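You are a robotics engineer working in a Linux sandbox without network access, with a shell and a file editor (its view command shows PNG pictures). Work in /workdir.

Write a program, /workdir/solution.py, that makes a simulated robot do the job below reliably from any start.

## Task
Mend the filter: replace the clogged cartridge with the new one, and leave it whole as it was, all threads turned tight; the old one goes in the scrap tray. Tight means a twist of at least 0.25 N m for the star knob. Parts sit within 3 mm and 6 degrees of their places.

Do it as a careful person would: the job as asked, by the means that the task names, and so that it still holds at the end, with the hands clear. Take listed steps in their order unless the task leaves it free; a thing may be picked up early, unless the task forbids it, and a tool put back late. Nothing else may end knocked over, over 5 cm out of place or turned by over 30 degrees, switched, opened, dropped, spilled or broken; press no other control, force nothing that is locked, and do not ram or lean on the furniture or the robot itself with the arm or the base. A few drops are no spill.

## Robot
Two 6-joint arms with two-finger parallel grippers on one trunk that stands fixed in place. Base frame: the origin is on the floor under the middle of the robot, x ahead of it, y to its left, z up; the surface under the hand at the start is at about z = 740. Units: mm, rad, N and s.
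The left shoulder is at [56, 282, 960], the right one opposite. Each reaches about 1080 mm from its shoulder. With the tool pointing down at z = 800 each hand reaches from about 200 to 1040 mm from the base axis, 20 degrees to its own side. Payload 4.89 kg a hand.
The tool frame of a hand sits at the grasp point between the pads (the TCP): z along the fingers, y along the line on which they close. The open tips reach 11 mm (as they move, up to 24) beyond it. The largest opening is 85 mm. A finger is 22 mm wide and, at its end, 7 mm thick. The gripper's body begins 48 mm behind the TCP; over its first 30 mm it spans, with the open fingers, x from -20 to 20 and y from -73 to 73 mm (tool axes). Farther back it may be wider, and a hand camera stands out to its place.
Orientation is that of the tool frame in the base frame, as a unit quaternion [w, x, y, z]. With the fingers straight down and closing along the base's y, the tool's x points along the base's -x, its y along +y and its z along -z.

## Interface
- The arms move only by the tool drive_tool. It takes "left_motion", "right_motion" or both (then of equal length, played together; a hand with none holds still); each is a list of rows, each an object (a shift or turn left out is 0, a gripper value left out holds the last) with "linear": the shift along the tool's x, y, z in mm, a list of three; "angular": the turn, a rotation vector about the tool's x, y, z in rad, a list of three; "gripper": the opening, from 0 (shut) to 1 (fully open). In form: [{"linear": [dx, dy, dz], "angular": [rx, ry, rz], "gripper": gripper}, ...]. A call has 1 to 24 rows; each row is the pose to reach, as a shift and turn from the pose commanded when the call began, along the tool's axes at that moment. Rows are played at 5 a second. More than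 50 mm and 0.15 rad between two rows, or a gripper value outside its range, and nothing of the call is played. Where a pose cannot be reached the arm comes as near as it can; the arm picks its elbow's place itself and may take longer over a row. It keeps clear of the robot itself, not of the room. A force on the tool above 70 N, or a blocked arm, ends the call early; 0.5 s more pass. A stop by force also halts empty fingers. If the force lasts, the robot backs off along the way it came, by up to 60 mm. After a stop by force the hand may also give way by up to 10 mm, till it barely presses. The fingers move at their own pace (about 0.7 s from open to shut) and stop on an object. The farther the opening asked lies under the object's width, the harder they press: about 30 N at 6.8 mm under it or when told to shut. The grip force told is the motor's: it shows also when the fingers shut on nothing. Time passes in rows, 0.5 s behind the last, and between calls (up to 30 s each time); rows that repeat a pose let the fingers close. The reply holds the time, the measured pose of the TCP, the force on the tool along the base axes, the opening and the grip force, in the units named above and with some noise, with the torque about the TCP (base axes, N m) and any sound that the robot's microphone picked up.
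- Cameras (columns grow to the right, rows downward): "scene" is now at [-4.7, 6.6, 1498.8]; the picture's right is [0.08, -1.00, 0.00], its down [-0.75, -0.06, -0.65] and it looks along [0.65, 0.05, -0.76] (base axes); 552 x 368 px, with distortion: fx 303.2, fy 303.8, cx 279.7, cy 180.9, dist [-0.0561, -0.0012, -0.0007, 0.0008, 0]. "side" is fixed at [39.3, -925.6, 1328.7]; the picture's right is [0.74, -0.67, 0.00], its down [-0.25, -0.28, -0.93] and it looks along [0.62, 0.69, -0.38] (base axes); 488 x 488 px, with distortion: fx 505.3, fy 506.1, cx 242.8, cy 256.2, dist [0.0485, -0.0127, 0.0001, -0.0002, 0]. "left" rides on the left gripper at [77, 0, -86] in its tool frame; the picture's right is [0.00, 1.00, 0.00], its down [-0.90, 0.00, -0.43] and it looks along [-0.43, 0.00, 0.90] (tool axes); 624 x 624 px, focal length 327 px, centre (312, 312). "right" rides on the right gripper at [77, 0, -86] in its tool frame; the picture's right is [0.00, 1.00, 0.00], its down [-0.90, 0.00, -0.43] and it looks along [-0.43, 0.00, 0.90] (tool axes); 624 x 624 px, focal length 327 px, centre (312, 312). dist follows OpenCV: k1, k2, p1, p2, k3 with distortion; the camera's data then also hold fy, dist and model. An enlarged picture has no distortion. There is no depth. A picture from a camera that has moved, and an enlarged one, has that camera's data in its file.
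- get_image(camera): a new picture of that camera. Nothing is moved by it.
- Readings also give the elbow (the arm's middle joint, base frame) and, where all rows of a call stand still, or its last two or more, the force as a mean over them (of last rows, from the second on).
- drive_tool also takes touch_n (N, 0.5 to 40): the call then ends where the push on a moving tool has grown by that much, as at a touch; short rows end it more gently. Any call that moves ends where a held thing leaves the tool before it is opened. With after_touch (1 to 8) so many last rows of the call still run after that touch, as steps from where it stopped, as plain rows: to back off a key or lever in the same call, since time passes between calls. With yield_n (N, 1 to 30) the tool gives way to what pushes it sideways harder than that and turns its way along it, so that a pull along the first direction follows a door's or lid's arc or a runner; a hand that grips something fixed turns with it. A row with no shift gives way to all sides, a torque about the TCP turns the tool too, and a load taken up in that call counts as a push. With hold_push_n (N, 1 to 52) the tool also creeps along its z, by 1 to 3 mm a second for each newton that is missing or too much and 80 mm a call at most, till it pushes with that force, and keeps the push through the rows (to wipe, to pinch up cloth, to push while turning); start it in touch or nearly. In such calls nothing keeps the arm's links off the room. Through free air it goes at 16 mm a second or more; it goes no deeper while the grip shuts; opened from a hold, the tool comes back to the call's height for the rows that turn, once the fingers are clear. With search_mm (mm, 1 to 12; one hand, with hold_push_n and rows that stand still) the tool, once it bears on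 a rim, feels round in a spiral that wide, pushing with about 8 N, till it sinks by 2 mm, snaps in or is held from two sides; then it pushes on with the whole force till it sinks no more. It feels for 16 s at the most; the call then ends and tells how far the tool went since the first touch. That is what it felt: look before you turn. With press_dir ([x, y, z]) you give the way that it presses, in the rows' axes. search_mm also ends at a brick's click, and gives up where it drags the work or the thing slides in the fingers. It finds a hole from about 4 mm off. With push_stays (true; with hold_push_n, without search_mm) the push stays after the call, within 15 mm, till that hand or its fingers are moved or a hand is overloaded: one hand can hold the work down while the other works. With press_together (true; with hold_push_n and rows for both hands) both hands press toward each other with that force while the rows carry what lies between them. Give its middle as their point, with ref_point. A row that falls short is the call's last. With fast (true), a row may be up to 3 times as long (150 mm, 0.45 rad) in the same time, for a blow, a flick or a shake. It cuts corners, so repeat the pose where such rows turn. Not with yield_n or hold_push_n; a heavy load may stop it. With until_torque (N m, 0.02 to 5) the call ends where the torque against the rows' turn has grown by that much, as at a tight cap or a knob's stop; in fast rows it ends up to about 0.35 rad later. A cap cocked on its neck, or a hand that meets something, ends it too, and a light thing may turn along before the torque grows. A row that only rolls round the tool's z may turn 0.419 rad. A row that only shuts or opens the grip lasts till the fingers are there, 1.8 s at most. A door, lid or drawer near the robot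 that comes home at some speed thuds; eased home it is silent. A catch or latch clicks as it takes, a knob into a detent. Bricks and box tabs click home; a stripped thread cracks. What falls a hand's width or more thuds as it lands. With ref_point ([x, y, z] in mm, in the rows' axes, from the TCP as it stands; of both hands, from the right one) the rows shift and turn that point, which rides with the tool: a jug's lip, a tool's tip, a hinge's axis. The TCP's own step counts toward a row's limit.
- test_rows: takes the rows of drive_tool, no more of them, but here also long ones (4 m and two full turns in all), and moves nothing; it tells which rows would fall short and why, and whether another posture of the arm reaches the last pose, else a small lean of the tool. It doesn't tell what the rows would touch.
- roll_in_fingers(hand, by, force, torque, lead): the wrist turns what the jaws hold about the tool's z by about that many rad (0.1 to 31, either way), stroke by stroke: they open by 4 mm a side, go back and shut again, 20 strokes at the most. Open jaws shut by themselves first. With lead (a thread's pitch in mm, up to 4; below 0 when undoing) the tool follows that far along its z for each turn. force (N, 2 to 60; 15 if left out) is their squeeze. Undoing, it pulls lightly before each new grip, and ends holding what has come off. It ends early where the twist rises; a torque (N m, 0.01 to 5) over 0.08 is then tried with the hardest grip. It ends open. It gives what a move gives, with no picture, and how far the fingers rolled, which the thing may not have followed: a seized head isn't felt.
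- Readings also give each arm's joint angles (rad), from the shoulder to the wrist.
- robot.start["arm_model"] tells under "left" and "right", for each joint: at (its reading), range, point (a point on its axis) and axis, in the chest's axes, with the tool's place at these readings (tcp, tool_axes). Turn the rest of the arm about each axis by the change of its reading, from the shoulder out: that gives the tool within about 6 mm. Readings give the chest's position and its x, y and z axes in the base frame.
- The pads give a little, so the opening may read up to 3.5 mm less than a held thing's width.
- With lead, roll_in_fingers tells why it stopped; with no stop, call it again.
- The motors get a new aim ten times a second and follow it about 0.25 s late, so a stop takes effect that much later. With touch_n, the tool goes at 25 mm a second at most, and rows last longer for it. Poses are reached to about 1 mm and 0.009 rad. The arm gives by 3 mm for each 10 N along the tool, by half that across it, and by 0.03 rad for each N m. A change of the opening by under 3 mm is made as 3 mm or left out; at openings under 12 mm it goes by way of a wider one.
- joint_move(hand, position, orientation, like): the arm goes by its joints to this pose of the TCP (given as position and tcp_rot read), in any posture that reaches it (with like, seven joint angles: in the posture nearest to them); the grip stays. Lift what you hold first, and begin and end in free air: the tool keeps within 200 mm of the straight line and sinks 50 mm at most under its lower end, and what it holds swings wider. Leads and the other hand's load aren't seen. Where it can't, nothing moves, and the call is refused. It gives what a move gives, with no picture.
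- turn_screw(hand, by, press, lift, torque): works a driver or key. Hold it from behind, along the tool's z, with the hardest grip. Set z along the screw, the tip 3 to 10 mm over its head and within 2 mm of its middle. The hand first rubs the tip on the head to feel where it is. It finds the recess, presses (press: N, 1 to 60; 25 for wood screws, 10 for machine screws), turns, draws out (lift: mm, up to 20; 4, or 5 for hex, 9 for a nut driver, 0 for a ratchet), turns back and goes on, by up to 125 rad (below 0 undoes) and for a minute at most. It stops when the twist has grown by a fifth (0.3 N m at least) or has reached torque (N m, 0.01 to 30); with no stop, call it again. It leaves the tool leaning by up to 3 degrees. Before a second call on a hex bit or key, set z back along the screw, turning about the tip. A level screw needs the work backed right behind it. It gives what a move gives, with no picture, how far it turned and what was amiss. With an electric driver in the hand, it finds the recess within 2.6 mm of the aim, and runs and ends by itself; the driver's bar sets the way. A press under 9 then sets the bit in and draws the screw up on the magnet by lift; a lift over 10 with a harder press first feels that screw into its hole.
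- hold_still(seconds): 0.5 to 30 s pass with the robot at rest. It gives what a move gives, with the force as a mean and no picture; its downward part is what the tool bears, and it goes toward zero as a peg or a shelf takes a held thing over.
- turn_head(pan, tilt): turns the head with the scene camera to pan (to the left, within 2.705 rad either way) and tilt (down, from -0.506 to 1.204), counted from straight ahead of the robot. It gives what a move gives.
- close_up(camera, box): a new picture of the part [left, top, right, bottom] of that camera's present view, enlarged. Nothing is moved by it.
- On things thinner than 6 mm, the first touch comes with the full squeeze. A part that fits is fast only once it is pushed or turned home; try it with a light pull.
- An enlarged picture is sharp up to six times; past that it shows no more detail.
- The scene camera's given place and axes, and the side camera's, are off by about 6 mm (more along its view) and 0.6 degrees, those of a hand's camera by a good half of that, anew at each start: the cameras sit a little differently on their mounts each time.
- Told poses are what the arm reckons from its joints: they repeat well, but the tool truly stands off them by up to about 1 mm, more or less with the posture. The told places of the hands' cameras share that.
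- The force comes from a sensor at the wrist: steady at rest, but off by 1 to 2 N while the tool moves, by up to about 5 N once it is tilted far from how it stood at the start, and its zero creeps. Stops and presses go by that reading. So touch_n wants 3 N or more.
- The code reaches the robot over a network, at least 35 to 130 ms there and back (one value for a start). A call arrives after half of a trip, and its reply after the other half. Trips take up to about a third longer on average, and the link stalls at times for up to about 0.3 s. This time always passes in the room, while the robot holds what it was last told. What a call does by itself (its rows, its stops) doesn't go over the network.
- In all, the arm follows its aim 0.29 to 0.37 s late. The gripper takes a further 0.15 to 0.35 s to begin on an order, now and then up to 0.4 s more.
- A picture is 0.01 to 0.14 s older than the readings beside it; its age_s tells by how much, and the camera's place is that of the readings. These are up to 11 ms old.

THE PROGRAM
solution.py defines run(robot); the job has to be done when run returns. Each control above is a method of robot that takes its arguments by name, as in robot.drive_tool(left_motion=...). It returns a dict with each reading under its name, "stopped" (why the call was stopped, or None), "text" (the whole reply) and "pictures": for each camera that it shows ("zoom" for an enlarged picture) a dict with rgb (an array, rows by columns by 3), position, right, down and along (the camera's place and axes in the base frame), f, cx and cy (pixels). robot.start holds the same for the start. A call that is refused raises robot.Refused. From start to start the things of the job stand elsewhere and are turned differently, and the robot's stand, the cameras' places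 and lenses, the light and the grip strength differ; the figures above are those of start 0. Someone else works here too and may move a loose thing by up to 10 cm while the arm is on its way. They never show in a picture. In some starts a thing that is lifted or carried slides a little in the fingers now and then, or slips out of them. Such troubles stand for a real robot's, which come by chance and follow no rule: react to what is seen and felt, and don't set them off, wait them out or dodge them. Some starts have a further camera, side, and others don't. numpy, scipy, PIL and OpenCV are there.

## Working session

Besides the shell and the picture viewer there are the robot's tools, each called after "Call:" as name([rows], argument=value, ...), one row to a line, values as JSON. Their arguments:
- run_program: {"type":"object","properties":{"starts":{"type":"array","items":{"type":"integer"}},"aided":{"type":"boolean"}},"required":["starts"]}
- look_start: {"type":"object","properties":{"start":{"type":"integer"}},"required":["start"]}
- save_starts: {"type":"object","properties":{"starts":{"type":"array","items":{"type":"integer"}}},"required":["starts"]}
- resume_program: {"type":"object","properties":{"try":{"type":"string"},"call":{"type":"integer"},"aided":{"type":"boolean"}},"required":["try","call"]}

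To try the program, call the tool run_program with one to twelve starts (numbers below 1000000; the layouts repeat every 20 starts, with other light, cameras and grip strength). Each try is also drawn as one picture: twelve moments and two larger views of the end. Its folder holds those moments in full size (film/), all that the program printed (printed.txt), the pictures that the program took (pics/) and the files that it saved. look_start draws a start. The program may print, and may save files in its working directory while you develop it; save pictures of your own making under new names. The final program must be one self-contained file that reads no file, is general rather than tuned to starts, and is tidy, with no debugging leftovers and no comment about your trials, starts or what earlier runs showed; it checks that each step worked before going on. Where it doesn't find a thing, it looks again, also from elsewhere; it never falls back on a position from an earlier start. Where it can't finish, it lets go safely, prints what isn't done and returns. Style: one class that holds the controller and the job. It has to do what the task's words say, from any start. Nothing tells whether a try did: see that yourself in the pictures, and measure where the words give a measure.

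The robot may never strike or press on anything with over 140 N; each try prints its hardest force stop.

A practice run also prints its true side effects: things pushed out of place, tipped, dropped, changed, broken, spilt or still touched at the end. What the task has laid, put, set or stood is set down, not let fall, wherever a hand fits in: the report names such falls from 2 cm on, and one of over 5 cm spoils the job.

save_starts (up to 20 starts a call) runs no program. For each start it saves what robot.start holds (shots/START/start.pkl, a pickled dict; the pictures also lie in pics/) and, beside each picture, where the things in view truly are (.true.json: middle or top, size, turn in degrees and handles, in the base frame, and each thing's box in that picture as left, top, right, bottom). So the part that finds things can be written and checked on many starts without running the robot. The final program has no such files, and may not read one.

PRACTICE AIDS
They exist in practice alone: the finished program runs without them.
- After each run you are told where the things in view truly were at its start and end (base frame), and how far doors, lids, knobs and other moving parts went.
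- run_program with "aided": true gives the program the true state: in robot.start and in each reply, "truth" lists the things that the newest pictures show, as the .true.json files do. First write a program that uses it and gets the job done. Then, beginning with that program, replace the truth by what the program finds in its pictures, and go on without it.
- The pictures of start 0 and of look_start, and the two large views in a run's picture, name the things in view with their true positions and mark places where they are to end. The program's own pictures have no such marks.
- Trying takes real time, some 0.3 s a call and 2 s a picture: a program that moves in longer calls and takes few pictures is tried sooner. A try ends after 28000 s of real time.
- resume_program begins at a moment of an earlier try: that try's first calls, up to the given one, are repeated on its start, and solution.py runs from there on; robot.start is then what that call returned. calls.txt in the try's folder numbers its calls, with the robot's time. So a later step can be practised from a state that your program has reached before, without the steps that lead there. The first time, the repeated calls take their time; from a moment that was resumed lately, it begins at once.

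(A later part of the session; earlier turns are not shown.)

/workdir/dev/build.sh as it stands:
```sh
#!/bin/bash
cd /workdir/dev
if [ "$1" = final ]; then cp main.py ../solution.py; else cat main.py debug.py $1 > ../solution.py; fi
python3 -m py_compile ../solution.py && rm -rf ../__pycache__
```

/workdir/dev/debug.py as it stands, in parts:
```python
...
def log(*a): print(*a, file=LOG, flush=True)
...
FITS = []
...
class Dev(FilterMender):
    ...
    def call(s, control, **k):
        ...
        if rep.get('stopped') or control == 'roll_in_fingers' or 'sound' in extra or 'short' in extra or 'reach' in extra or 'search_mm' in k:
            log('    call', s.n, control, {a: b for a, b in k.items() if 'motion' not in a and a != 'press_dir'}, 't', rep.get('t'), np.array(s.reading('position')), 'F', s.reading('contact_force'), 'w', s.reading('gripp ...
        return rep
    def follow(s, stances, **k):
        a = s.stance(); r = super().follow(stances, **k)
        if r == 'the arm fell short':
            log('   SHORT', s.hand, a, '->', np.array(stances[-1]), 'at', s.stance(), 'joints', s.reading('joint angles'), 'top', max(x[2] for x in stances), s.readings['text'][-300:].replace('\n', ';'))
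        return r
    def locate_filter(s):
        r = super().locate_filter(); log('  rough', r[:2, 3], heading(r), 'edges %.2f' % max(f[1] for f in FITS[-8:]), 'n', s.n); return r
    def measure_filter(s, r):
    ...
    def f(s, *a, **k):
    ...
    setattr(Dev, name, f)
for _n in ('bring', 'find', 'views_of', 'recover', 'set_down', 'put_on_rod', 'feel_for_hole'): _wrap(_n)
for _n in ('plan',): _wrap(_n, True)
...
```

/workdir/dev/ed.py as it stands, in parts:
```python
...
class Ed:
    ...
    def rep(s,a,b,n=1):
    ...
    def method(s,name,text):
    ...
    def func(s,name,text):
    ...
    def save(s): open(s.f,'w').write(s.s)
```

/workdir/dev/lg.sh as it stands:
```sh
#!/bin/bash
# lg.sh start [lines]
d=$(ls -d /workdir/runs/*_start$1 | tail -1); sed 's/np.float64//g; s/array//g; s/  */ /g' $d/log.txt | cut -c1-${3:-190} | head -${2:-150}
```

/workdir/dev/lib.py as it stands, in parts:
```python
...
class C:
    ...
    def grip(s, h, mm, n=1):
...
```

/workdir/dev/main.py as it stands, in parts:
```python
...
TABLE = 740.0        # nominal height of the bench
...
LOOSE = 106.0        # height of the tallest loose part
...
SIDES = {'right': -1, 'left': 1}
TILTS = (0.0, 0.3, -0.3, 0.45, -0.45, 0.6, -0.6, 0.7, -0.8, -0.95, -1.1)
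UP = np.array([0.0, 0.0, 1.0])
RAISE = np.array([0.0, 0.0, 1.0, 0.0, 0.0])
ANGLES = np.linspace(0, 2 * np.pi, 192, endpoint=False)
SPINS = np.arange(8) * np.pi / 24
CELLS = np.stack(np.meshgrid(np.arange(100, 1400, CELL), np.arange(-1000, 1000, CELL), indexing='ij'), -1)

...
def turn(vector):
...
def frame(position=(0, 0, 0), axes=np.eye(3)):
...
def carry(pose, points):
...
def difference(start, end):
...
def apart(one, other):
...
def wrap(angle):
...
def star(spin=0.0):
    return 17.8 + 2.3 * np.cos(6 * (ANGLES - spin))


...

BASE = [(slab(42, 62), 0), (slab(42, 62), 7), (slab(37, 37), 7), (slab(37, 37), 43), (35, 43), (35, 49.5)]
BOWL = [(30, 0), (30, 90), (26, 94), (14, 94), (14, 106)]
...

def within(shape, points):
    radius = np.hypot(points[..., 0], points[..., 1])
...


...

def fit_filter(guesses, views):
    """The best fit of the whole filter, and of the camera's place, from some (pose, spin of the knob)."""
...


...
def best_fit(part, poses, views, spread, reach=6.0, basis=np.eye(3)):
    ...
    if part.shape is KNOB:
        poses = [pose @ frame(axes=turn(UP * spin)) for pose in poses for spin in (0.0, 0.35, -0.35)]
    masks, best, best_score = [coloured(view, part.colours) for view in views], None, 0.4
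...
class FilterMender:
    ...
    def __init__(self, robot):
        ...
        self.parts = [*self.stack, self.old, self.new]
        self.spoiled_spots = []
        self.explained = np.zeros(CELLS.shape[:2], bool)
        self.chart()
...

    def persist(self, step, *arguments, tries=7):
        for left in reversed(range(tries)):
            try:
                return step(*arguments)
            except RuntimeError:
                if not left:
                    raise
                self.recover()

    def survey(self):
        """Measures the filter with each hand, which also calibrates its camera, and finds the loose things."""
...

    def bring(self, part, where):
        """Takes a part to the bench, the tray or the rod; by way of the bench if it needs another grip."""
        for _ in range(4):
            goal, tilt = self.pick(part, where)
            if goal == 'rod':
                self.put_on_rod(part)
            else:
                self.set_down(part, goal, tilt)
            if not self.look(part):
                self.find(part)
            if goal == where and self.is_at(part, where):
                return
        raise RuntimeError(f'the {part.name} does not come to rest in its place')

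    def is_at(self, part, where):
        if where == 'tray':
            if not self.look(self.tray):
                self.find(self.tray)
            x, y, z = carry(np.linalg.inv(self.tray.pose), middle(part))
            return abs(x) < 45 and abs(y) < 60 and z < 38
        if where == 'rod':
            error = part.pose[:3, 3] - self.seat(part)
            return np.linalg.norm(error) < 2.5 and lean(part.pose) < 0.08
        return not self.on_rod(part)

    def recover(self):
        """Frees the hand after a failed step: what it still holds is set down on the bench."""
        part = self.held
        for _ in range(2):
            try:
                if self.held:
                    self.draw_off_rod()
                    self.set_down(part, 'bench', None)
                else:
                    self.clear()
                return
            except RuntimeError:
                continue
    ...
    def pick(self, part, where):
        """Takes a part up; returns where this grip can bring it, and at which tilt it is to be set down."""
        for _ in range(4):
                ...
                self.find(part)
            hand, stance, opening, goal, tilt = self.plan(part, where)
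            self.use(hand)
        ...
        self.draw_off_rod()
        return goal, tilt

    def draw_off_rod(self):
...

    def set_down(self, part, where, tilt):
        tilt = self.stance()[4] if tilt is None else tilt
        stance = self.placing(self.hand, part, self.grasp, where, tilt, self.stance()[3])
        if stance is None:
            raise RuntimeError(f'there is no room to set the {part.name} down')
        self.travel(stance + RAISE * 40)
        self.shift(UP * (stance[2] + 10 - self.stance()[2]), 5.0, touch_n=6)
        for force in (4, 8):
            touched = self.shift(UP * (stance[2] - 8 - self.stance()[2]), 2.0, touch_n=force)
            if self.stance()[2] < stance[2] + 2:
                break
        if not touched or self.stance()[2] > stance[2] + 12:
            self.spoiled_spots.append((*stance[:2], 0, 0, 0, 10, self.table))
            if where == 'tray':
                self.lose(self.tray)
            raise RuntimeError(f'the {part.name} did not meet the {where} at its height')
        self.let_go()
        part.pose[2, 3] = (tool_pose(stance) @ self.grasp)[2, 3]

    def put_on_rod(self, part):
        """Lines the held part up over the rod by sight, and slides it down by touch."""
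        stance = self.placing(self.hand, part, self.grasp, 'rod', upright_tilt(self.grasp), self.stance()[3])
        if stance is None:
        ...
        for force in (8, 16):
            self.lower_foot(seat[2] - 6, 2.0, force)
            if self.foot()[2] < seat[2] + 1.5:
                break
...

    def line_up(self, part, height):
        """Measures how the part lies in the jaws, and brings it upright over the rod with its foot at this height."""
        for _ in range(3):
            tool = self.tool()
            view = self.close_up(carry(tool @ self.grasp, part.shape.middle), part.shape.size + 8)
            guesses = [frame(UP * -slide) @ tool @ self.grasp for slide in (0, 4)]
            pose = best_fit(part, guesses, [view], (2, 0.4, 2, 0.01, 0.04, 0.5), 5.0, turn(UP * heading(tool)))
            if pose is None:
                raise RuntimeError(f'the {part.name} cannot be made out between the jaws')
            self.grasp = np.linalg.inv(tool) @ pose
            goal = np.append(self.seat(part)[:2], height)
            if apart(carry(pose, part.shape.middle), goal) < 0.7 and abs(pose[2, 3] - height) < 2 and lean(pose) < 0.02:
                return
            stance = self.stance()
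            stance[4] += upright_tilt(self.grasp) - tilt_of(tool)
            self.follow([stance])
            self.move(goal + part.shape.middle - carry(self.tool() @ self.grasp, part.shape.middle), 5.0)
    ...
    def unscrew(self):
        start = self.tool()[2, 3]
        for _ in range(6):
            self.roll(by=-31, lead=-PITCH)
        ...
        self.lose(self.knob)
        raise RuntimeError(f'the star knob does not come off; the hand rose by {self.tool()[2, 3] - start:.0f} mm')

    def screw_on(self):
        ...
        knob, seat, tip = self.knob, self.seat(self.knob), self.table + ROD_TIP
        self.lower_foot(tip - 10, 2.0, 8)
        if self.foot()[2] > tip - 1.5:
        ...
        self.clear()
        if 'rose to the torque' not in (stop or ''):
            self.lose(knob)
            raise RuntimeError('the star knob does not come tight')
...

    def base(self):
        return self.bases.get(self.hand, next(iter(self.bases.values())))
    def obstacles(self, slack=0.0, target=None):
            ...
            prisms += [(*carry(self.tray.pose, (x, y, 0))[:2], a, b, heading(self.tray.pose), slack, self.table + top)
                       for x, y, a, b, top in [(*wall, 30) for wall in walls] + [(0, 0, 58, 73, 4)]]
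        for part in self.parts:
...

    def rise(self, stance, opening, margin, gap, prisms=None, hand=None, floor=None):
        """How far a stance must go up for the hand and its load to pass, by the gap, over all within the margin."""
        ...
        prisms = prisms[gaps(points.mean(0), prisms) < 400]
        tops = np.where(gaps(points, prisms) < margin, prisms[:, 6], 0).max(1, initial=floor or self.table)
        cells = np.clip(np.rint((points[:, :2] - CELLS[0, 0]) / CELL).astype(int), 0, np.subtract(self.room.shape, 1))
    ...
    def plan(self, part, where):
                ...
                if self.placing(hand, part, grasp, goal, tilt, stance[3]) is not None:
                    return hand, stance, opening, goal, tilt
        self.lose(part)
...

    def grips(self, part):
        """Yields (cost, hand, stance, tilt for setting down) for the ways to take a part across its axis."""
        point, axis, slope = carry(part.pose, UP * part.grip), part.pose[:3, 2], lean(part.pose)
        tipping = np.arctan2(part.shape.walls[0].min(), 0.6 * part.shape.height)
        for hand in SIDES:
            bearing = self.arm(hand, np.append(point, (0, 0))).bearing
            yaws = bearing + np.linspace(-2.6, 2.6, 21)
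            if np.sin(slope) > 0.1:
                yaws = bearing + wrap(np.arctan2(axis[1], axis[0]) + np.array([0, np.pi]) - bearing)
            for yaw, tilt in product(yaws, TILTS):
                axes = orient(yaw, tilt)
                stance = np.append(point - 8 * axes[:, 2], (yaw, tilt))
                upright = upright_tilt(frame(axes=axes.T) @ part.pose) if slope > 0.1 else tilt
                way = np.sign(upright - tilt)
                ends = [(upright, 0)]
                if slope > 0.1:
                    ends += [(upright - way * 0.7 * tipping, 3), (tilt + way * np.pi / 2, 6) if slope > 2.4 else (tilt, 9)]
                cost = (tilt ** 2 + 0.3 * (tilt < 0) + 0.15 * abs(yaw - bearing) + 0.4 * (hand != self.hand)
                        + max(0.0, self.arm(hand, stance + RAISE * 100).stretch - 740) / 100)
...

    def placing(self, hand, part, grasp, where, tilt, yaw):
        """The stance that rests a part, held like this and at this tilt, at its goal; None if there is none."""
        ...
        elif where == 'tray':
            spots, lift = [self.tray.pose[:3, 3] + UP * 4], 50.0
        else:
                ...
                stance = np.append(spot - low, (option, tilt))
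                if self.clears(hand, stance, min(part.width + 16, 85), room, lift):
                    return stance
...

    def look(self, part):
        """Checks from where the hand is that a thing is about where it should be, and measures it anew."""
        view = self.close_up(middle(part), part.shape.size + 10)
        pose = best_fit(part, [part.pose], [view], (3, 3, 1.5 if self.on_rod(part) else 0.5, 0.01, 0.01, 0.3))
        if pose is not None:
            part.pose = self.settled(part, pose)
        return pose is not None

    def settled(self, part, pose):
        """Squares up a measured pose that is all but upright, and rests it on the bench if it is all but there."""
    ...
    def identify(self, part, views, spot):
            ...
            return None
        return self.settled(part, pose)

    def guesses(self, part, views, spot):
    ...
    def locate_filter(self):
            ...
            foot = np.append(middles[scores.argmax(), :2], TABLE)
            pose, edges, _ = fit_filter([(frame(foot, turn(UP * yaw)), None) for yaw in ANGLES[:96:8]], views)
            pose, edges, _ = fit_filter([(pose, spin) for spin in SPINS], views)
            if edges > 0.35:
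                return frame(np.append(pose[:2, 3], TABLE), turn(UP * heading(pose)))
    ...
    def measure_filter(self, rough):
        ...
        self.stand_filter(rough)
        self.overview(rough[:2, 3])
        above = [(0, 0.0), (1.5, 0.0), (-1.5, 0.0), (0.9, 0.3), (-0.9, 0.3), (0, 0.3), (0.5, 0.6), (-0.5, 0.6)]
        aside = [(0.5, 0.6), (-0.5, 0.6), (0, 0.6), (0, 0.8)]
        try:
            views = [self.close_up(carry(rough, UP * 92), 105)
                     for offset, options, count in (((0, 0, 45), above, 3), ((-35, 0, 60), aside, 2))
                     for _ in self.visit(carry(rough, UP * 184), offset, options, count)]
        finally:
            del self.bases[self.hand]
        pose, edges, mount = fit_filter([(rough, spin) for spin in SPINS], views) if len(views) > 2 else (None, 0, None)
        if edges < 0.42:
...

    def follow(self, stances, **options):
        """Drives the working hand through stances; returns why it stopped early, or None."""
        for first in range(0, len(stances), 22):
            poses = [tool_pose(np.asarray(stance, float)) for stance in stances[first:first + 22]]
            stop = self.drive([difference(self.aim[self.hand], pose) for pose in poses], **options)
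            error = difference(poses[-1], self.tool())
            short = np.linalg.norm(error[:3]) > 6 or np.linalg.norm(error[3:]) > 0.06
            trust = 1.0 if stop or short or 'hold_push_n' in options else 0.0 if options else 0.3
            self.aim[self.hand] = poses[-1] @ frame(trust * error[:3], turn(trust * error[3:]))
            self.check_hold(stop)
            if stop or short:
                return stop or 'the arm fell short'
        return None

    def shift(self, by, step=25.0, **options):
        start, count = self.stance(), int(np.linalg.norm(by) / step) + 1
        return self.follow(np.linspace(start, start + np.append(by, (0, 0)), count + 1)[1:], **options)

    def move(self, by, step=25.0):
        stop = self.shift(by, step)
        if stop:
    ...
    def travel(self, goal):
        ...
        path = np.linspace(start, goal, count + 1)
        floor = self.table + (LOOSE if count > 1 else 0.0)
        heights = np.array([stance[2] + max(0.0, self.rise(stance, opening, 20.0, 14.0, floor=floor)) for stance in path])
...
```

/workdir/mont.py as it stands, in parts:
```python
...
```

```bash
cd /workdir/dev; python3 - <<'E'
from ed import *
e=Ed()
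e.rep("17.8 + 2.3 * np.cos","17.9 + 2.5 * np.cos")
e.rep("(slab(42, 62), 7), (slab(37, 37), 7), (slab(37, 37), 43), (35, 43), (35, 49.5)]","(slab(42, 62), 6.5), (slab(37, 37), 6.5), (slab(37, 37), 43), (35, 43), (35, 49.5)]")
e.func('fit_filter','''
def fit_filter(pose, views):
    """Fits the whole filter and the camera's place: first for the knob's spin, then at length."""
    options = {'spread': (6, 6, 0.7, 0.002, 0.002, 0.2), 'reach': 9.0, 'camera_spread': (4, 4, 4, 0.007, 0.007, 0.007)}
    rough, _, mount = fit(whole_filter(None), pose, views, **options)
    knob, moved = rough @ frame(UP * 158), [Record(**{**vars(view), 'pose': view.pose @ mount}) for view in views]
    knob = max((fit(KNOB, knob @ frame(axes=turn(UP * spin)), moved, (2, 2, 2, 0.002, 0.002, 0.3), 4.0) for spin in SPINS),
               key=lambda result: result[1])[0]
    return fit(whole_filter(heading(knob) - heading(rough)), pose, views, rounds=30, **options)
''')
e.rep("SPINS = np.arange(8) * np.pi / 24\n","SPINS = (0.0, 0.35, -0.35)   # first guesses for the turn of the knob's six lobes\n")
e.rep("for spin in (0.0, 0.35, -0.35)]","for spin in SPINS]")
e.rep('''            pose, edges, _ = fit_filter([(frame(foot, turn(UP * yaw)), None) for yaw in ANGLES[:96:8]], views)
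            pose, edges, _ = fit_filter([(pose, spin) for spin in SPINS], views)
''','''            pose = max((fit(whole_filter(None), frame(foot, turn(UP * yaw)), views, (8, 8, 4, 0.002, 0.002, 0.2), 10.0)
                        for yaw in ANGLES[:96:8]), key=lambda result: result[1])[0]
            pose, edges, _ = fit_filter(frame(np.append(pose[:2, 3], TABLE), turn(UP * heading(pose))), views)
''')
e.rep("fit_filter([(rough, spin) for spin in SPINS], views) if len(views) > 2","fit_filter(rough, views) if len(views) > 3")
e.rep('''        self.overview(rough[:2, 3])
''','')
e.rep('''            views = [self.close_up(carry(rough, UP * 92), 105)
                     for offset, options, count in (((0, 0, 45), above, 3), ((-35, 0, 60), aside, 2))
                     for _ in self.visit(carry(rough, UP * 184), offset, options, count)]
''','''            views = self.overview(rough[:2, 3])
            views += [self.close_up(carry(rough, UP * 92), 105)
                      for offset, options, count in (((0, 0, 45), above, 3), ((-35, 0, 60), aside, 2))
                      for _ in self.visit(carry(rough, UP * 184), offset, options, count)]
''')
e.save()
E
cat > t16.py <<'E'
from tv import *
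cv2.setNumThreads(1)
K=[1,1,1,1e3,1e3,1e3]; R='020_start9'; F=pics(R); m=mender(9); t=tint(R,'left')
V=[load(f) for f in F[10:16]]
p,e,mt=fit_filter(frame((641,-49.6,740)),V); print(p[:3,3],e,heading(p),difference(np.eye(4),mt)*K)
for i,part,c in ((22,m.knob,(640,-50,898)),(23,m.knob,(485,-57,740)),(24,m.collar,(640,-50,890)),(25,m.collar,(517,72,740)),(26,m.bowl,(640,-50,784)),(27,m.bowl,(517,-200,740)),(28,m.sleeve,(640,-50,854)),(30,m.sleeve,(500,183,740)),(31,m.magnet,(640,-50,842)),(32,m.magnet,(612,-296,740)),(33,m.old,(640,-50,784))):
    v=load(F[i],mt,t); q=best_fit(part,[frame(c)],[v],(3,3,1.5,.01,.01,.3)); print(part.name,None if q is None else (q[:3,3]-c,lean(q).round(3)))
V=[load(f,mt,t) for f in F[19:22]]; q=best_fit(m.new,[frame((651,-167,740))],V,(6,6,6,.3,.3,.3)); print(carry(q,UP*29)-(651,-167,769))
E
OMP_NUM_THREADS=1 python3 t16.py
```

```text
[640.38 -48.92 740.16] 0.6055946402255393 -0.0004220763150762736 [-0.42  0.92  5.11 -6.61  0.2   2.1 ]
star knob (array([-0.  ,  1.26,  0.84]), np.float64(0.011))
star knob (array([0.07, 1.23, 1.09]), np.float64(0.011))
sealing collar (array([0.16, 1.12, 1.61]), np.float64(0.002))
sealing collar (array([0.1 , 0.85, 1.47]), np.float64(0.008))
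filter bowl (array([-0.71,  1.5 ,  0.73]), np.float64(0.013))
filter bowl (array([0.37, 0.85, 1.49]), np.float64(0.002))
spacer sleeve (array([0.25, 1.06, 2.38]), np.float64(0.001))
spacer sleeve (array([-0.35,  1.21,  2.11]), np.float64(0.001))
swarf magnet (array([0.33, 1.61, 1.59]), np.float64(0.004))
swarf magnet (array([0.13, 1.28, 1.92]), np.float64(0.004))
clogged cartridge (array([0.11, 1.76, 0.94]), np.float64(0.003))
[ 0.69  1.43 -0.48]
```

```bash
cd /workdir/dev; python3 - <<'E'
from ed import *
e=Ed()
e.method('look','''
    def look(self, part):
        """Checks from where the hand is that a thing is about where it should be, and measures it anew."""
        view = self.close_up(middle(part), part.shape.size + 10)
        pose = best_fit(part, [part.pose], [view], (3, 3, 1.5, 0.01, 0.01, 0.3))
        if pose is not None:
            part.pose = self.settled(part, pose, carry(pose, part.shape.middle) - view.pose[:3, 3])
        return pose is not None
''')
e.method('settled','''
    def settled(self, part, pose, ray):
        """Squares up a measured pose that is all but upright, and slides it along a ray onto what it all but rests on."""
        if part.two_way and pose[2, 2] < 0:
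            pose = pose @ frame(UP * part.shape.height, turn([np.pi, 0, 0]))
        centre = carry(pose, part.shape.middle)
        if lean(pose) < 0.1:
            pose = frame(centre - part.shape.middle, turn(UP * heading(pose)))
        support = self.table
        if apart(centre, self.base()[:3, 3]) < 8:
            support += part.seat
        elif part is not self.tray and self.in_tray(centre):
            support += TRAY_FLOOR
        over = carry(pose, part.shape.rings)[..., 2].min() - support
        return frame(-over * ray / ray[2]) @ pose if -8 < over < 3.5 else pose
''')
e.rep("return self.settled(part, pose)\n","return self.settled(part, pose, UP)\n")
e.rep('''            x, y, z = carry(np.linalg.inv(self.tray.pose), middle(part))
            return abs(x) < 45 and abs(y) < 60 and z < 38
''','''            return self.in_tray(middle(part)) and middle(part)[2] < self.table + 38
''')
e.rep('''    def base(self):''','''    def in_tray(self, point):
        return self.tray.pose is not None and np.all(abs(carry(np.linalg.inv(self.tray.pose), point)[:2]) < (55, 70))

    def base(self):''')
e.rep("LOOSE = ","TRAY_FLOOR = 4.0     # height of the tray's floor\nLOOSE = ")
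e.rep("[(0, 0, 58, 73, 4)]","[(0, 0, 58, 73, TRAY_FLOOR)]")
e.rep("+ UP * 4], 50.0","+ UP * TRAY_FLOOR], 50.0")
e.method('persist','''
    def persist(self, step, *arguments, tries=7):
        for left in reversed(range(tries)):
            try:
                return step(*arguments)
            except RuntimeError:
                self.recover()
                if self.held or not left:
                    raise
''')
e.method('set_down','''
    def set_down(self, part, where, tilt):
        tilt = self.stance()[4] if tilt is None else tilt
        for slack in (0, 4, 15):
            stance = self.placing(self.hand, part, self.grasp, where, tilt, self.stance()[3], slack)
            if stance is not None:
                break
        else:
            raise RuntimeError(f'there is no room to set the {part.name} down')
        self.travel(stance + RAISE * 20)
        for force in (4, 8):
            touched = self.shift(UP * (stance[2] - 25 - self.stance()[2]), 2.0, touch_n=force)
            if self.stance()[2] < stance[2] + 2:
                break
        if not touched or self.stance()[2] > stance[2] + 8 + slack:
            self.spoiled_spots.append((*stance[:2], 0, 0, 0, 10, self.table))
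            if where == 'tray':
                self.lose(self.tray)
            raise RuntimeError(f'the {part.name} did not meet the {where} at its height')
        self.let_go()
        part.pose[2, 3] = (tool_pose(stance) @ self.grasp)[2, 3]
''')
e.rep("upright_tilt(self.grasp), self.stance()[3])","upright_tilt(self.grasp), self.stance()[3], 4)")
e.rep("self.lower_foot(seat[2] - 6, 2.0, force)","self.lower_foot(seat[2] - 18, 2.0, force)")
e.rep("if self.foot()[2] < seat[2] + 1.5:","if self.foot()[2] < seat[2] + 2.5:")
e.rep("def placing(self, hand, part, grasp, where, tilt, yaw):","def placing(self, hand, part, grasp, where, tilt, yaw, slack=0):")
e.rep("if self.clears(hand, stance, min(","if self.clears(hand, stance + RAISE * slack, min(")
e.method('follow','''
    def follow(self, stances, **options):
        """Drives the working hand through stances; returns why it stopped early, or None."""
        for first in range(0, len(stances), 22):
            poses = [tool_pose(np.asarray(stance, float)) for stance in stances[first:first + 22]]
            stop = self.drive([difference(self.aim[self.hand], pose) for pose in poses], **options)
            error, creeps = difference(poses[-1], self.tool()), 'hold_push_n' in options
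            off, force = np.linalg.norm(error[:3]), np.linalg.norm(self.reading('contact_force'))
            if not (stop or creeps) and off > 2.5 and force > 9:
                self.drive([error])
                stop = 'the hand is held up'
            elif not stop and (off > (12 if creeps else 6) or np.linalg.norm(error[3:]) > 0.06):
                stop = 'the arm fell short'
            trust = 1.0 if stop or creeps else 0.0 if options else 0.3
            self.aim[self.hand] = poses[-1] @ frame(trust * error[:3], turn(trust * error[3:]))
            self.check_hold(stop)
            if stop:
                return stop
        return None
''')
e.rep("self.lower_foot(tip - 10, 2.0, 8)","self.lower_foot(tip - 22, 2.0, 8)")
e.save()
d=Ed('debug.py')
d.rep("if r == 'the arm fell short':","if r in ('the arm fell short', 'the hand is held up'):")
d.rep("log('   SHORT',","log('   SHORT', r,")
d.rep("s.readings['text'][-300:].replace('\\n', ';'))","[l for l in s.readings['text'].split('\\n') if 'as far as' in l])")
d.rep("'edges %.2f' % max(f[1] for f in FITS[-8:])","'edges %.2f' % FITS[-1][1]",2)
d.rep("""            log('    call', s.n""","""            if 'changed by as much' in extra: extra = 'touch ' + extra.split('(')[0][-7:]
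            log('    call', s.n""")
d.save()
E
./build.sh
```

```text
(no output)
```

Call:
run_program(starts=[9,2,13,18], aided=true)

```text
start 9: the program ran to its end; ended at 841 s after 255 calls; force stops 0; side effects: none; picture: runs/021_start9/film.png
truly, at the start (base frame, mm): new cartridge middle [651.0, -167.0, 769.0], turned 59.0 degrees; filter bowl middle [640.0, -50.0, 837.0], turned -90.0 degrees; sealing collar middle [640.0, -50.0, 894.0], turned -90.0 degrees; star knob middle [640.0, -50.0, 911.0], turned -90.0 degrees; scrap top [670.0, 230.0, 744.0], turned -90.0 degrees; leaflet middle [872.0, -338.0, 873.0], turned -93.0 degrees; scrap tray middle [670.0, 230.0, 755.0], turned -90.0 degrees
truly, at the end (base frame, mm): new cartridge middle [640.0, -51.0, 813.0], turned 70.0 degrees; filter bowl middle [640.0, -51.0, 837.0], turned -86.0 degrees; sealing collar middle [640.0, -51.0, 894.0], turned -90.0 degrees; star knob middle [640.0, -50.0, 911.0], turned 55.0 degrees; clogged cartridge middle [670.0, 231.0, 773.0], turned -89.0 degrees; scrap top [670.0, 230.0, 744.0], turned -90.0 degrees
The filter is mended.

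start 2: the program ran to its end; ended at 839 s after 258 calls; force stops 0; side effects: none; picture: runs/021_start2/film.png
truly, at the start (base frame, mm): new cartridge middle [925.0, -77.0, 769.0], turned -92.0 degrees; filter bowl middle [790.0, -100.0, 837.0], turned -90.0 degrees; sealing collar middle [790.0, -100.0, 894.0], turned -90.0 degrees; star knob middle [790.0, -100.0, 911.0], turned -90.0 degrees; scrap top [820.0, 180.0, 744.0], turned -90.0 degrees
truly, at the end (base frame, mm): new cartridge middle [791.0, -100.0, 813.0], turned -85.0 degrees; filter bowl middle [790.0, -100.0, 837.0], turned -90.0 degrees; sealing collar middle [790.0, -99.0, 894.0], turned -90.0 degrees; star knob middle [790.0, -100.0, 911.0], turned 60.0 degrees; clogged cartridge middle [820.0, 179.0, 773.0], turned -74.0 degrees; scrap top [820.0, 180.0, 744.0], turned -90.0 degrees
The filter is mended.

start 13: the program ran to its end; ended at 847 s after 255 calls; force stops 0; side effects: none; picture: runs/021_start13/film.png
truly, at the start (base frame, mm): new cartridge middle [792.0, -130.0, 769.0], turned 94.0 degrees; filter bowl middle [740.0, 0.0, 837.0], turned -90.0 degrees; sealing collar middle [740.0, 0.0, 894.0], turned -90.0 degrees; star knob middle [740.0, 0.0, 911.0], turned -90.0 degrees; scrap top [770.0, 280.0, 744.0], turned -90.0 degrees; scrap tray middle [770.0, 280.0, 755.0], turned -90.0 degrees
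truly, at the end (base frame, mm): new cartridge middle [740.0, 0.0, 813.0], turned 111.0 degrees; filter bowl middle [740.0, 0.0, 837.0], turned -90.0 degrees; sealing collar middle [740.0, 0.0, 894.0], turned -89.0 degrees; star knob middle [740.0, 0.0, 911.0], turned 46.0 degrees; clogged cartridge middle [771.0, 280.0, 773.0], turned -75.0 degrees; scrap top [770.0, 280.0, 744.0], turned -90.0 degrees
The filter is mended.

start 18: the program ran to its end; ended at 561 s after 176 calls; force stops 0; side effects: none; picture: runs/021_start18/film.png
truly, at the start (base frame, mm): new cartridge middle [675.0, -187.0, 769.0], turned 149.0 degrees; filter bowl middle [690.0, -100.0, 837.0], turned -90.0 degrees; sealing collar middle [690.0, -100.0, 894.0], turned -90.0 degrees; star knob middle [690.0, -100.0, 911.0], turned -90.0 degrees; scrap top [720.0, 180.0, 744.0], turned -90.0 degrees
truly, at the end (base frame, mm): new cartridge middle [654.0, -303.0, 769.0], turned 129.0 degrees; swarf magnet middle [419.0, -168.0, 746.0], turned -88.0 degrees; spacer sleeve middle [451.0, -8.0, 749.0], turned -73.0 degrees; filter bowl middle [547.0, -247.0, 793.0], turned -96.0 degrees; sealing collar middle [563.0, 23.0, 744.0], turned -75.0 degrees; star knob middle [532.0, -103.0, 753.0], turned -20.0 degrees; clogged cartridge middle [723.0, 182.0, 773.0], turned -72.0 degrees; scrap top [720.0, 180.0, 744.0], turned -90.0 degrees
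Stopped: the new cartridge cannot be made out between the jaws. Not done: fit the new cartridge; fit the swarf magnet; fit the spacer sleeve; fit the filter bowl; fit the sealing collar; fit the star knob.
```

```bash
cd /workdir; for k in 9 2 13 18; do echo == $k; dev/lg.sh $k 900 | grep -E 'FAIL|SHORT|NONE|filter (left|right)|END|feel|roll|Error'; done
```

```text
== 9
 filter right [640.68 -49.67 740.78] yaw -3.137 err [0.68 0.33] edges 0.63 mount [-1.52 -1.48 -4.18 1.68 2.66 -8.32] n 23
 filter left [640.54 -49.03 740.06] yaw 3.139 err [0.54 0.97] edges 0.61 mount [-0.15 1.15 5.4 -5.77 -0.89 2.67] n 39
 call 59 roll_in_fingers {'hand': 'left', 'force': 20, 'by': -31, 'lead': -1.25} t 204.8 [639.7 -49.4 931.8] F [-0.1, -0.1, -0.2] w 55.2 ngers rolled: -15.184;strokes: 6
 call 60 roll_in_fingers {'hand': 'left', 'force': 20, 'by': -31, 'lead': -1.25} t 271.8 [639.6 -49.8 935.5] F [-0.1, 0.1, -0.5] w 55.2 ngers rolled: -12.566;strokes: 5
 call 61 roll_in_fingers {'hand': 'left', 'force': 20, 'by': -31, 'lead': -1.25} t 333.8 [639.6 -49.6 943.5] F [-0.6, -0.4, -0.3] w 37.6 ngers rolled: -12.566;strokes: 5;stopped: it has come
 call 249 roll_in_fingers {'hand': 'left', 'force': 20, 'by': 31, 'lead': 1.25, 'torque': 0.5} t 740.2 [640.2 -49.8 932.4] F [-0.9, 0.4, -0.1] w 56.3 ngers rolled: 15.882;strokes: 6
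 call 250 roll_in_fingers {'hand': 'left', 'force': 20, 'by': 31, 'lead': 1.25, 'torque': 0.5} t 806.7 [640.2 -50.1 930.9] F [-0.3, 0.4, -0.1] w 56.1 ngers rolled: 15.708;strokes: 6
 call 251 roll_in_fingers {'hand': 'left', 'force': 20, 'by': 31, 'lead': 1.25, 'torque': 0.5} t 832.4 [639.8 -49.7 929.9] F [-0.6, -0.2, 0.0] w 55.2 ngers rolled: 1.833;strokes: 3;stopped: 
END t 841.1 calls 255 cpu 27
== 2
 filter right [789.48 -98.4 741.2 ] yaw 0.003 err [-0.52 1.6 ] edges 0.60 mount [-4.04 -0.12 -5.89 -0.49 -2.41 -5.12] n 23
 filter left [789.18 -99.51 739.97] yaw -0.002 err [-0.82 0.49] edges 0.60 mount [-4.24 2.56 -2.48 2.91 1.13 3.06] n 38
 call 59 roll_in_fingers {'hand': 'right', 'force': 20, 'by': -31, 'lead': -1.25} t 200.2 [789.6 -99.5 932.9] F [0.2, -0.7, 0.1] w 58.8 ngers rolled: -15.184;strokes: 6
 call 60 roll_in_fingers {'hand': 'right', 'force': 20, 'by': -31, 'lead': -1.25} t 268.5 [790.1 -99.1 935.7] F [-0.2, -0.4, -0.4] w 59.6 ngers rolled: -12.566;strokes: 5
 call 61 roll_in_fingers {'hand': 'right', 'force': 20, 'by': -31, 'lead': -1.25} t 330.6 [789.9 -99.2 943.6] F [0.3, -0.3, -1.1] w 40.0 ngers rolled: -12.566;strokes: 5;stopped: it has come
 call 251 roll_in_fingers {'hand': 'right', 'force': 20, 'by': 31, 'lead': 1.25, 'torque': 0.5} t 736.3 [790. -98.8 933.9] F [-0.8, -0.6, -0.1] w 60.0 ngers rolled: 15.882;strokes: 6
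 call 252 roll_in_fingers {'hand': 'right', 'force': 20, 'by': 31, 'lead': 1.25, 'torque': 0.5} t 802.5 [790.7 -99. 931.9] F [-0.5, -0.5, 0.0] w 59.2 ngers rolled: 15.708;strokes: 6
 call 253 roll_in_fingers {'hand': 'right', 'force': 20, 'by': 31, 'lead': 1.25, 'torque': 0.5} t 829.5 [789.3 -98.8 932.4] F [-0.7, -0.8, -0.4] w 60.4 ngers rolled: 1.815;strokes: 3;stopped
END t 839.3 calls 258 cpu 24
== 13
 filter right [741.04 -0.39 741.02] yaw 0.000 err [ 1.04 -0.39] edges 0.63 mount [ 0.51 -1.86 0.84 -0.98 4.64 -1.05] n 23
 filter left [741.86 -0.14 741.46] yaw -0.001 err [ 1.86 -0.14] edges 0.60 mount [-3.08 0.04 6.71 -2.33 -2.04 6.07] n 39
 call 61 roll_in_fingers {'hand': 'right', 'force': 20, 'by': -31, 'lead': -1.25} t 211.2 [740.1 -0.1 933.8] F [0.0, 0.1, 0.2] w 57.1 ingers rolled: -15.184;strokes: 6
 call 62 roll_in_fingers {'hand': 'right', 'force': 20, 'by': -31, 'lead': -1.25} t 275.8 [739.4 0.2 937.6] F [0.2, -0.2, 1.1] w 56.8 ingers rolled: -12.566;strokes: 5
 call 63 roll_in_fingers {'hand': 'right', 'force': 20, 'by': -31, 'lead': -1.25} t 339.6 [739.9 0.1 945.4] F [-0.1, -0.8, 0.1] w 37.7 ingers rolled: -12.566;strokes: 5;stopped: it has come 
 call 249 roll_in_fingers {'hand': 'right', 'force': 20, 'by': 31, 'lead': 1.25, 'torque': 0.5} t 745.4 [740.1 -0.4 934.9] F [-0.9, -0.4, 0.5] w 56.3 ingers rolled: 15.882;strokes: 6
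 call 250 roll_in_fingers {'hand': 'right', 'force': 20, 'by': 31, 'lead': 1.25, 'torque': 0.5} t 812.6 [740. 0.2 932.9] F [-0.6, -0.6, 0.9] w 56.3 ingers rolled: 15.708;strokes: 6
 call 251 roll_in_fingers {'hand': 'right', 'force': 20, 'by': 31, 'lead': 1.25, 'torque': 0.5} t 838.6 [739.5 0.3 933.2] F [-0.6, -0.5, 0.3] w 55.1 ingers rolled: 1.815;strokes: 3;stopped: 
END t 847.4 calls 255 cpu 26
== 18
 filter right [690.24 -99.02 740.93] yaw -0.003 err [0.24 0.98] edges 0.59 mount [ 1.97 0.87 -3.95 4.73 3.25 6.28] n 23
 filter left [691.5 -99.17 742. ] yaw -0.009 err [1.5 0.83] edges 0.62 mount [ 1.45 1.29 1.13 -1.45 -7.86 1.76] n 39
 call 60 roll_in_fingers {'hand': 'right', 'force': 20, 'by': -31, 'lead': -1.25} t 207.3 [ 690.4 -100.3 934.4] F [-0.1, -0.5, -0.1] w 58.5 ngers rolled: -15.184;strokes: 6
 call 61 roll_in_fingers {'hand': 'right', 'force': 20, 'by': -31, 'lead': -1.25} t 273.7 [ 690.3 -100. 937. ] F [-0.2, -0.2, 0.1] w 59.5 ngers rolled: -12.566;strokes: 5
 call 62 roll_in_fingers {'hand': 'right', 'force': 20, 'by': -31, 'lead': -1.25} t 336.6 [ 690.7 -100.4 944.8] F [-0.1, -0.6, -0.2] w 39.5 ngers rolled: -12.566;strokes: 5;stopped: it has c
 FAIL set_down the sealing collar slipped out of the jaws n 81
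 fit new cartridge 1 NONE edges 0.30 fill 0.83 [ 686.13 -101.66 950.53] lean 0.024 err [ 7.13 8.34 17.53] tilt 33 n 164 cpu 0.1
 FAIL put_on_rod the new cartridge cannot be made out between the jaws n 164
 FAIL set_down stopped in row 10 (right hand): the force on the tool changed by as much as was asked; the commanded pose now lies on the row's line, as far along as the tool got n 166
 SHORT the hand is held up right [ 688.9 -281.4 821. 0.41 0.45] -> [ 688.66 -281.45 812.38 0.41 0.45] at [ 690. -280.3 820.3 0.41 0.45] joints [-0.068, 0.536, 0.0, 2.023, 2.969, 1.37, -0.44]
 FAIL set_down the hand is held up n 168
 SHORT the hand is held up right [ 690. -280.3 820.3 0.41 0.45] -> [ 688.51 -281.51 812.39 0.41 0.45] at [ 690.5 -280.9 820.2 0.41 0.47] joints [-0.072, 0.538, 0.0, 2.028, 2.983, 1.363, -0.4
 FAIL set_down the hand is held up n 170
 SHORT the hand is held up right [ 690.5 -280.9 820.2 0.41 0.47] -> [ 688.29 -281.61 812.59 0.41 0.47] at [ 689.6 -281.3 820.3 0.41 0.47] joints [-0.073, 0.538, 0.0, 2.035, 2.997, 1.361, -0.
 FAIL set_down the hand is held up n 172
END t 561.0 calls 176 cpu 26
```

```bash
cd /workdir; dev/lg.sh 18 900 220| sed -n '/bring sealing collar bench/,/bring filter bowl bench/p;/bring new cart/,$p' | head -40; grep close_up runs/021_start18/calls.txt | tail -5; python3 mont.py pics/m.png 3 500 $(ls runs/021_start18/pics/*zoom.png | tail -3)
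```

```text
bring sealing collar bench t 352.8 n 70 right
 plan sealing collar bench -> ('right', ([691.5 , -99.17, 917.43, 0.28, 0. ]), (42.0), 'bench', 0.0) cpu 0.1
 fit sealing collar 1 OK edges 0.65 fill 0.92 [689.57 -99.16 896.69] lean 0.001 err [-0.43 0.84 2.69] tilt 0 n 73 cpu 0.1
 set_down sealing collar bench 0.0 t 365.6 n 77 right
 call 79 drive_tool {'touch_n': 8} t 370.9 [564.8 24.4 830.1] F [0.0, -0.4, 0.0] w 16.9 opped in row 7 (right hand): the held thing left the tool; the commanded pose is now the measured one
 FAIL set_down the sealing collar slipped out of the jaws n 81
 recover t 374.6 n 81 right
bring sealing collar bench t 374.6 n 81 right
 find sealing collar t 374.6 n 81 right
 views_of [564. 24. 744.93] t 378.4 n 84 right
 fit sealing collar 3 OK edges 0.69 fill 1.00 [563.55 24.97 743.82] lean 0.010 err [ 0.55 0.97 -0.18] tilt 0 n 91 cpu 0.7
 plan sealing collar bench -> ('right', ([563.55, 24.97, 766.36, 0.52, 0. ]), (42.0), 'bench', 0.0) cpu 0.1
 fit sealing collar 1 OK edges 0.81 fill 1.00 [562.74 24.94 746.18] lean 0.005 err [-0.26 0.94 2.18] tilt 0 n 95 cpu 0.1
 set_down sealing collar bench 0.0 t 408.7 n 98 right
 call 100 drive_tool {'touch_n': 4} t 413.0 [563. 23.5 766.4] F [-0.3, 0.1, 0.8] w 25.2 touch row 13 
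 fit sealing collar 1 OK edges 0.82 fill 1.00 [562.12 24.6 746.27] lean 0.005 err [-0.88 1.6 2.27] tilt 0 n 103 cpu 0.1
bring filter bowl bench t 415.4 n 103 right
bring new cartridge rod t 523.1 n 156 right
 plan new cartridge rod -> ('right', ([ 672.94, -188.45, 792.13, 0.94, 0.45]), (62.0), 'rod', 0.45) cpu 1.8
 fit new cartridge 1 OK edges 0.77 fill 0.93 [ 674.16 -186.87 770.94] lean 0.004 err [-0.84 0.13 1.94] tilt 0 n 159 cpu 0.0
 put_on_rod new cartridge t 536.7 n 162 right
 fit new cartridge 1 NONE edges 0.30 fill 0.83 [ 686.13 -101.66 950.53] lean 0.024 err [ 7.13 8.34 17.53] tilt 33 n 164 cpu 0.1
 FAIL put_on_rod the new cartridge cannot be made out between the jaws n 164
 recover t 539.5 n 164 right
 set_down new cartridge bench None t 539.5 n 164 right
 call 166 drive_tool {'touch_n': 8} t 547.0 [ 688.9 -281.4 821. ] F [-0.3, -1.5, -0.3] w 44.7 touch row 10 
 FAIL set_down stopped in row 10 (right hand): the force on the tool changed by as much as was asked; the commanded pose now lies on the row's line, as far along as the tool got n 166
 set_down new cartridge bench None t 547.0 n 166 right
 SHORT the hand is held up right [ 688.9 -281.4 821. 0.41 0.45] -> [ 688.66 -281.45 812.38 0.41 0.45] at [ 690. -280.3 820.3 0.41 0.45] joints [-0.068, 0.536, 0.0, 2.023, 2.969, 1.37, -0.44] top 812.3757417894266 []
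 FAIL set_down the hand is held up n 168
 recover t 549.0 n 168 right
 set_down new cartridge bench None t 549.0 n 168 right
 SHORT the hand is held up right [ 690. -280.3 820.3 0.41 0.45] -> [ 688.51 -281.51 812.39 0.41 0.45] at [ 690.5 -280.9 820.2 0.41 0.47] joints [-0.072, 0.538, 0.0, 2.028, 2.983, 1.363, -0.442] top 812.3891283521891 []
 FAIL set_down the hand is held up n 170
 set_down new cartridge bench None t 550.9 n 170 right
 SHORT the hand is held up right [ 690.5 -280.9 820.2 0.41 0.47] -> [ 688.29 -281.61 812.59 0.41 0.47] at [ 689.6 -281.3 820.3 0.41 0.47] joints [-0.073, 0.538, 0.0, 2.035, 2.997, 1.361, -0.443] top 812.5905505948252 []
 FAIL set_down the hand is held up n 172
 call 173 drive_tool {'touch_n': 5} t 553.9 [ 689.5 -281.4 820.4] F [-0.3, -1.3, 0.1] w 44.7 touch row 3 
END t 561.0 calls 176 cpu 26
145 500.4 s close_up
155 523.2 s close_up
156 523.3 s close_up
159 531.6 s close_up
164 539.5 s close_up
```

View /workdir/pics/m.png

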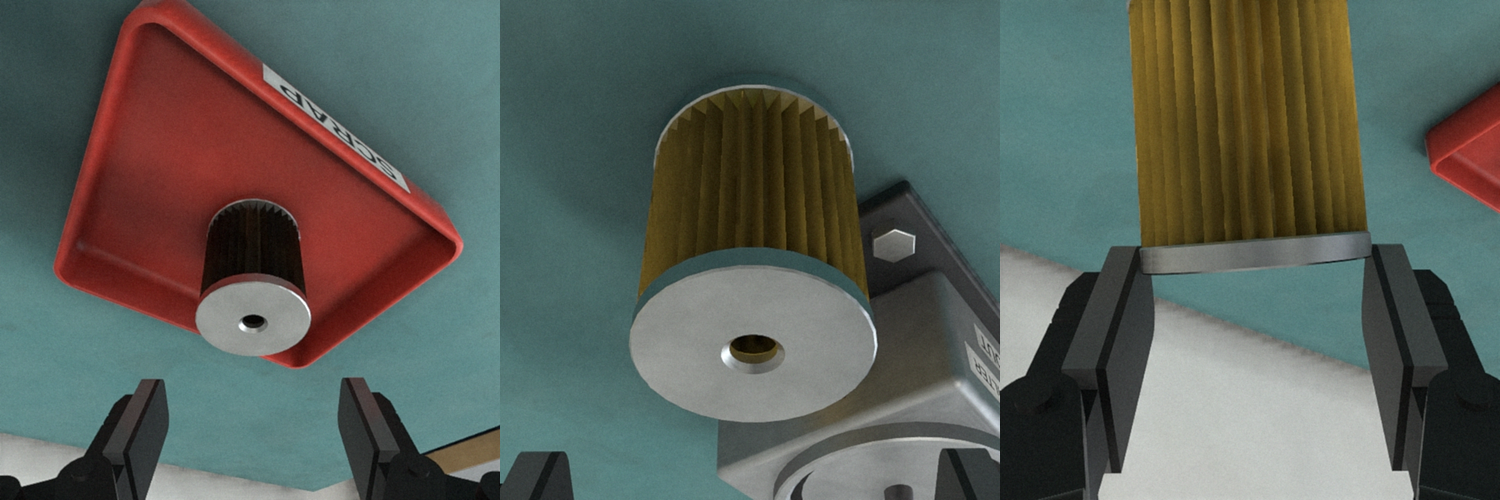

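```bash
cd /workdir/dev; python3 - <<'E'
from ed import *
e=Ed()
e.method('bring','''
    def bring(self, part, where):
        """Takes a part to the bench, the tray or the rod; by way of the bench if it needs another grip."""
        for _ in range(5):
            if part.pose is None:
                self.find(part)
            if self.is_at(part, where):
                return
            goal = self.pick(part, where)
            if goal == 'rod':
                self.put_on_rod(part)
            else:
                self.set_down(part, goal)
            if not self.look(part):
                self.lose(part)
        raise RuntimeError(f'the {part.name} does not come to rest in its place')
''')
e.method('is_at','''
    def is_at(self, part, where):
        if where == 'tray':
            if self.in_tray(middle(part)) and not self.look(self.tray):
                self.find(self.tray)
            return self.in_tray(middle(part)) and middle(part)[2] < self.table + 38
        if lean(part.pose) > 0.08:
            return False
        if where == 'rod':
            return np.linalg.norm(part.pose[:3, 3] - self.seat(part)) < 3 and (part is not self.knob or self.tight)
        return part.pose[2, 3] < self.table + 3 and not self.in_tray(middle(part))
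''')
e.rep("        self.spoiled_spots = []\n","        self.tight = False\n        self.spoiled_spots = []\n")
e.method('recover','''
    def recover(self):
        """Frees the hand after a failed step: what it still holds is set down on the bench."""
        for _ in range(4):
            try:
                if not self.held:
                    return self.clear()
                self.draw_off_rod()
                return self.set_down(self.held, 'bench')
            except RuntimeError:
                continue
''')
e.rep('''"""Takes a part up; returns where this grip can bring it, and at which tilt it is to be set down."""''','''"""Takes a part up; returns where this grip can bring it."""''')
e.rep("hand, stance, opening, goal, tilt = self.plan","hand, stance, opening, goal = self.plan")
e.rep("        return goal, tilt\n","        return goal\n")
e.rep("return hand, stance, opening, goal, tilt","return hand, stance, opening, goal")
e.method('set_down','''
    def set_down(self, part, where):
        """Lowers the held part by touch, as nearly upright as the hand allows, and lets go once it rests."""
        self.clear(LOOSE)
        doubt = 0.0 if self.measure_grasp() else part.shape.height
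        options = ((self.placing(self.hand, part, self.grasp, where, tilt, self.stance()[3], slack), slack)
                   for slacks in ((0, 4), (15,)) for tilt in resting_tilts(part, upright_tilt(self.grasp)) for slack in slacks)
        stance, slack = next((option for option in options if option[0] is not None), (None, 0))
        if stance is None:
            raise RuntimeError(f'there is no room to set the {part.name} down')
        self.travel(stance + RAISE * (LOOSE + 14))
        for height, step, force in ((15 + doubt, 10.0, 8), (-25, 2.0, 4), (-25, 2.0, 8)):
            touched = self.shift(UP * min(0.0, stance[2] + height - self.stance()[2]), step, touch_n=force)
            if self.stance()[2] < stance[2] + 2:
                break
        if not touched or self.stance()[2] > stance[2] + 8 + slack + doubt:
            self.spoiled_spots.append((*stance[:2], 0, 0, 0, 10, self.table))
            if where == 'tray':
                self.lose(self.tray)
            raise RuntimeError(f'the {part.name} did not meet the {where} at its height')
        self.let_go()
        part.pose[2, 3] = (tool_pose(stance) @ self.grasp)[2, 3]

    def measure_grasp(self):
        """Measures how the held part lies in the jaws, where it may have slid and swung; False if it isn't made out."""
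        part, tool = self.held, self.tool()
        expected, basis = tool @ self.grasp, turn(UP * heading(tool))
        pivot = frame(carry(tool, UP * (finger_reach(part.width) - 8)), basis)
        near = [frame(UP * -slide) @ expected for slide in (0, 4)]
        far = [pivot @ frame(axes=turn([0, swing, 0])) @ np.linalg.inv(pivot) @ frame(UP * -slide) @ expected
               for slide in (0, 6, 12, 18, 25) for swing in np.linspace(-0.9, 0.9, 7)]
        for guesses, border, spread in ((near, 8, (2, 0.4, 2, 0.01, 0.04, 0.5)), (far, 45, (5, 1, 5, 0.05, 0.15, 0.5))):
            view = self.close_up(carry(expected, part.shape.middle), part.shape.size + border)
            pose = best_fit(part, guesses, [view], spread, 5.0 + border / 15, basis)
            if pose is not None:
                self.grasp = np.linalg.inv(tool) @ pose
                return True
        return False
''')
e.method('line_up','''
    def line_up(self, part, height):
        """Brings the held part upright over the rod with its foot at this height."""
        goal = np.append(self.seat(part)[:2], height)
        for _ in range(4):
            before = self.foot()
            if not self.measure_grasp() or np.linalg.norm(self.foot() - before) > 9:
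                raise RuntimeError(f'the {part.name} has shifted in the jaws')
            pose = self.tool() @ self.grasp
            if apart(carry(pose, part.shape.middle), goal) < 0.7 and abs(pose[2, 3] - height) < 2 and lean(pose) < 0.02:
                return
            stance = self.stance()
            stance[4] += upright_tilt(self.grasp) - tilt_of(self.tool())
            self.follow([stance])
            self.move(goal + part.shape.middle - carry(self.tool() @ self.grasp, part.shape.middle), 5.0)
''')
e.rep('''def within(shape''','''def resting_tilts(part, upright):
    """Tilts of the hand at which a part may be let go: upright, within its tipping angle, or on its side."""
    tipping = np.arctan2(part.shape.walls[0].min(), 0.6 * part.shape.height)
    tilts = upright - np.sign(upright) * np.array([0, 0.35 * tipping, 0.7 * tipping, np.pi / 2])
    return [tilt for tilt in tilts if -1.15 < tilt < 1.05]


def within(shape''')
e.method('grips','''
    def grips(self, part):
        """Yields (cost, hand, stance, tilt for setting down) for the ways to take a part across its axis."""
        point, axis, slope = carry(part.pose, UP * part.grip), part.pose[:3, 2], lean(part.pose)
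        for hand in SIDES:
            bearing = self.arm(hand, np.append(point, (0, 0))).bearing
            yaws = bearing + np.linspace(-2.6, 2.6, 21)
            if np.sin(slope) > 0.1:
                yaws = bearing + wrap(np.arctan2(axis[1], axis[0]) + np.array([0, np.pi]) - bearing)
            for yaw, tilt in product(yaws, TILTS):
                axes = orient(yaw, tilt)
                stance = np.append(point - 8 * axes[:, 2], (yaw, tilt))
                cost = (tilt ** 2 + 0.3 * (tilt < 0) + 0.15 * abs(yaw - bearing) + 0.4 * (hand != self.hand)
                        + max(0.0, self.arm(hand, stance + RAISE * 100).stretch - 740) / 100)
                upright = upright_tilt(frame(axes=axes.T) @ part.pose)
                for end in resting_tilts(part, upright) if slope > 0.1 else [tilt]:
                    yield cost + end ** 2 + 6 * abs(end - upright), hand, stance, end
''')
e.rep('''        start = self.tool()[2, 3]
        for _ in range(6):''','''        self.tight = False
        for _ in range(6):''')
e.rep("raise RuntimeError(f'the star knob does not come off; the hand rose by {self.tool()[2, 3] - start:.0f} mm')","raise RuntimeError('the star knob does not come off')")
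e.rep('''        if 'rose to the torque' not in (stop or ''):
''','''        self.tight = 'rose to the torque' in (stop or '')
        if not self.tight:
''')
e.method('clear','''
    def clear(self, floor=0.0):
        """Lifts the hand straight up from whatever stands around it, and over a height above the bench."""
        needed = self.rise(self.stance(), self.reading('gripper_width'), 20.0, 25.0, floor=floor)
        if needed > 1:
            self.move(UP * needed)
''')
e.rep("hand=None, floor=None):","hand=None, floor=0.0):")
e.rep("initial=floor or self.table)","initial=self.table + floor)")
e.rep("floor = self.table + (LOOSE if count > 1 else 0.0)","floor = LOOSE if count > 1 else 0.0")
e.rep("        self.clear(LOOSE)\n","        self.clear(LOOSE - 11)\n")
e.rep("if not (stop or creeps) and off > 2.5 and force > 9:","if not (stop or creeps) and off > 2.5 and force > 9:")
e.save()
E
cat > t17.py <<'E'
from tv import *
R='021_start18'; m=mender(18); print(open(f'../runs/{R}/pics/'+pics(R)[-1].split('/')[-1].replace('png','json')).read())
E
./build.sh
```

```text
(no output)
```

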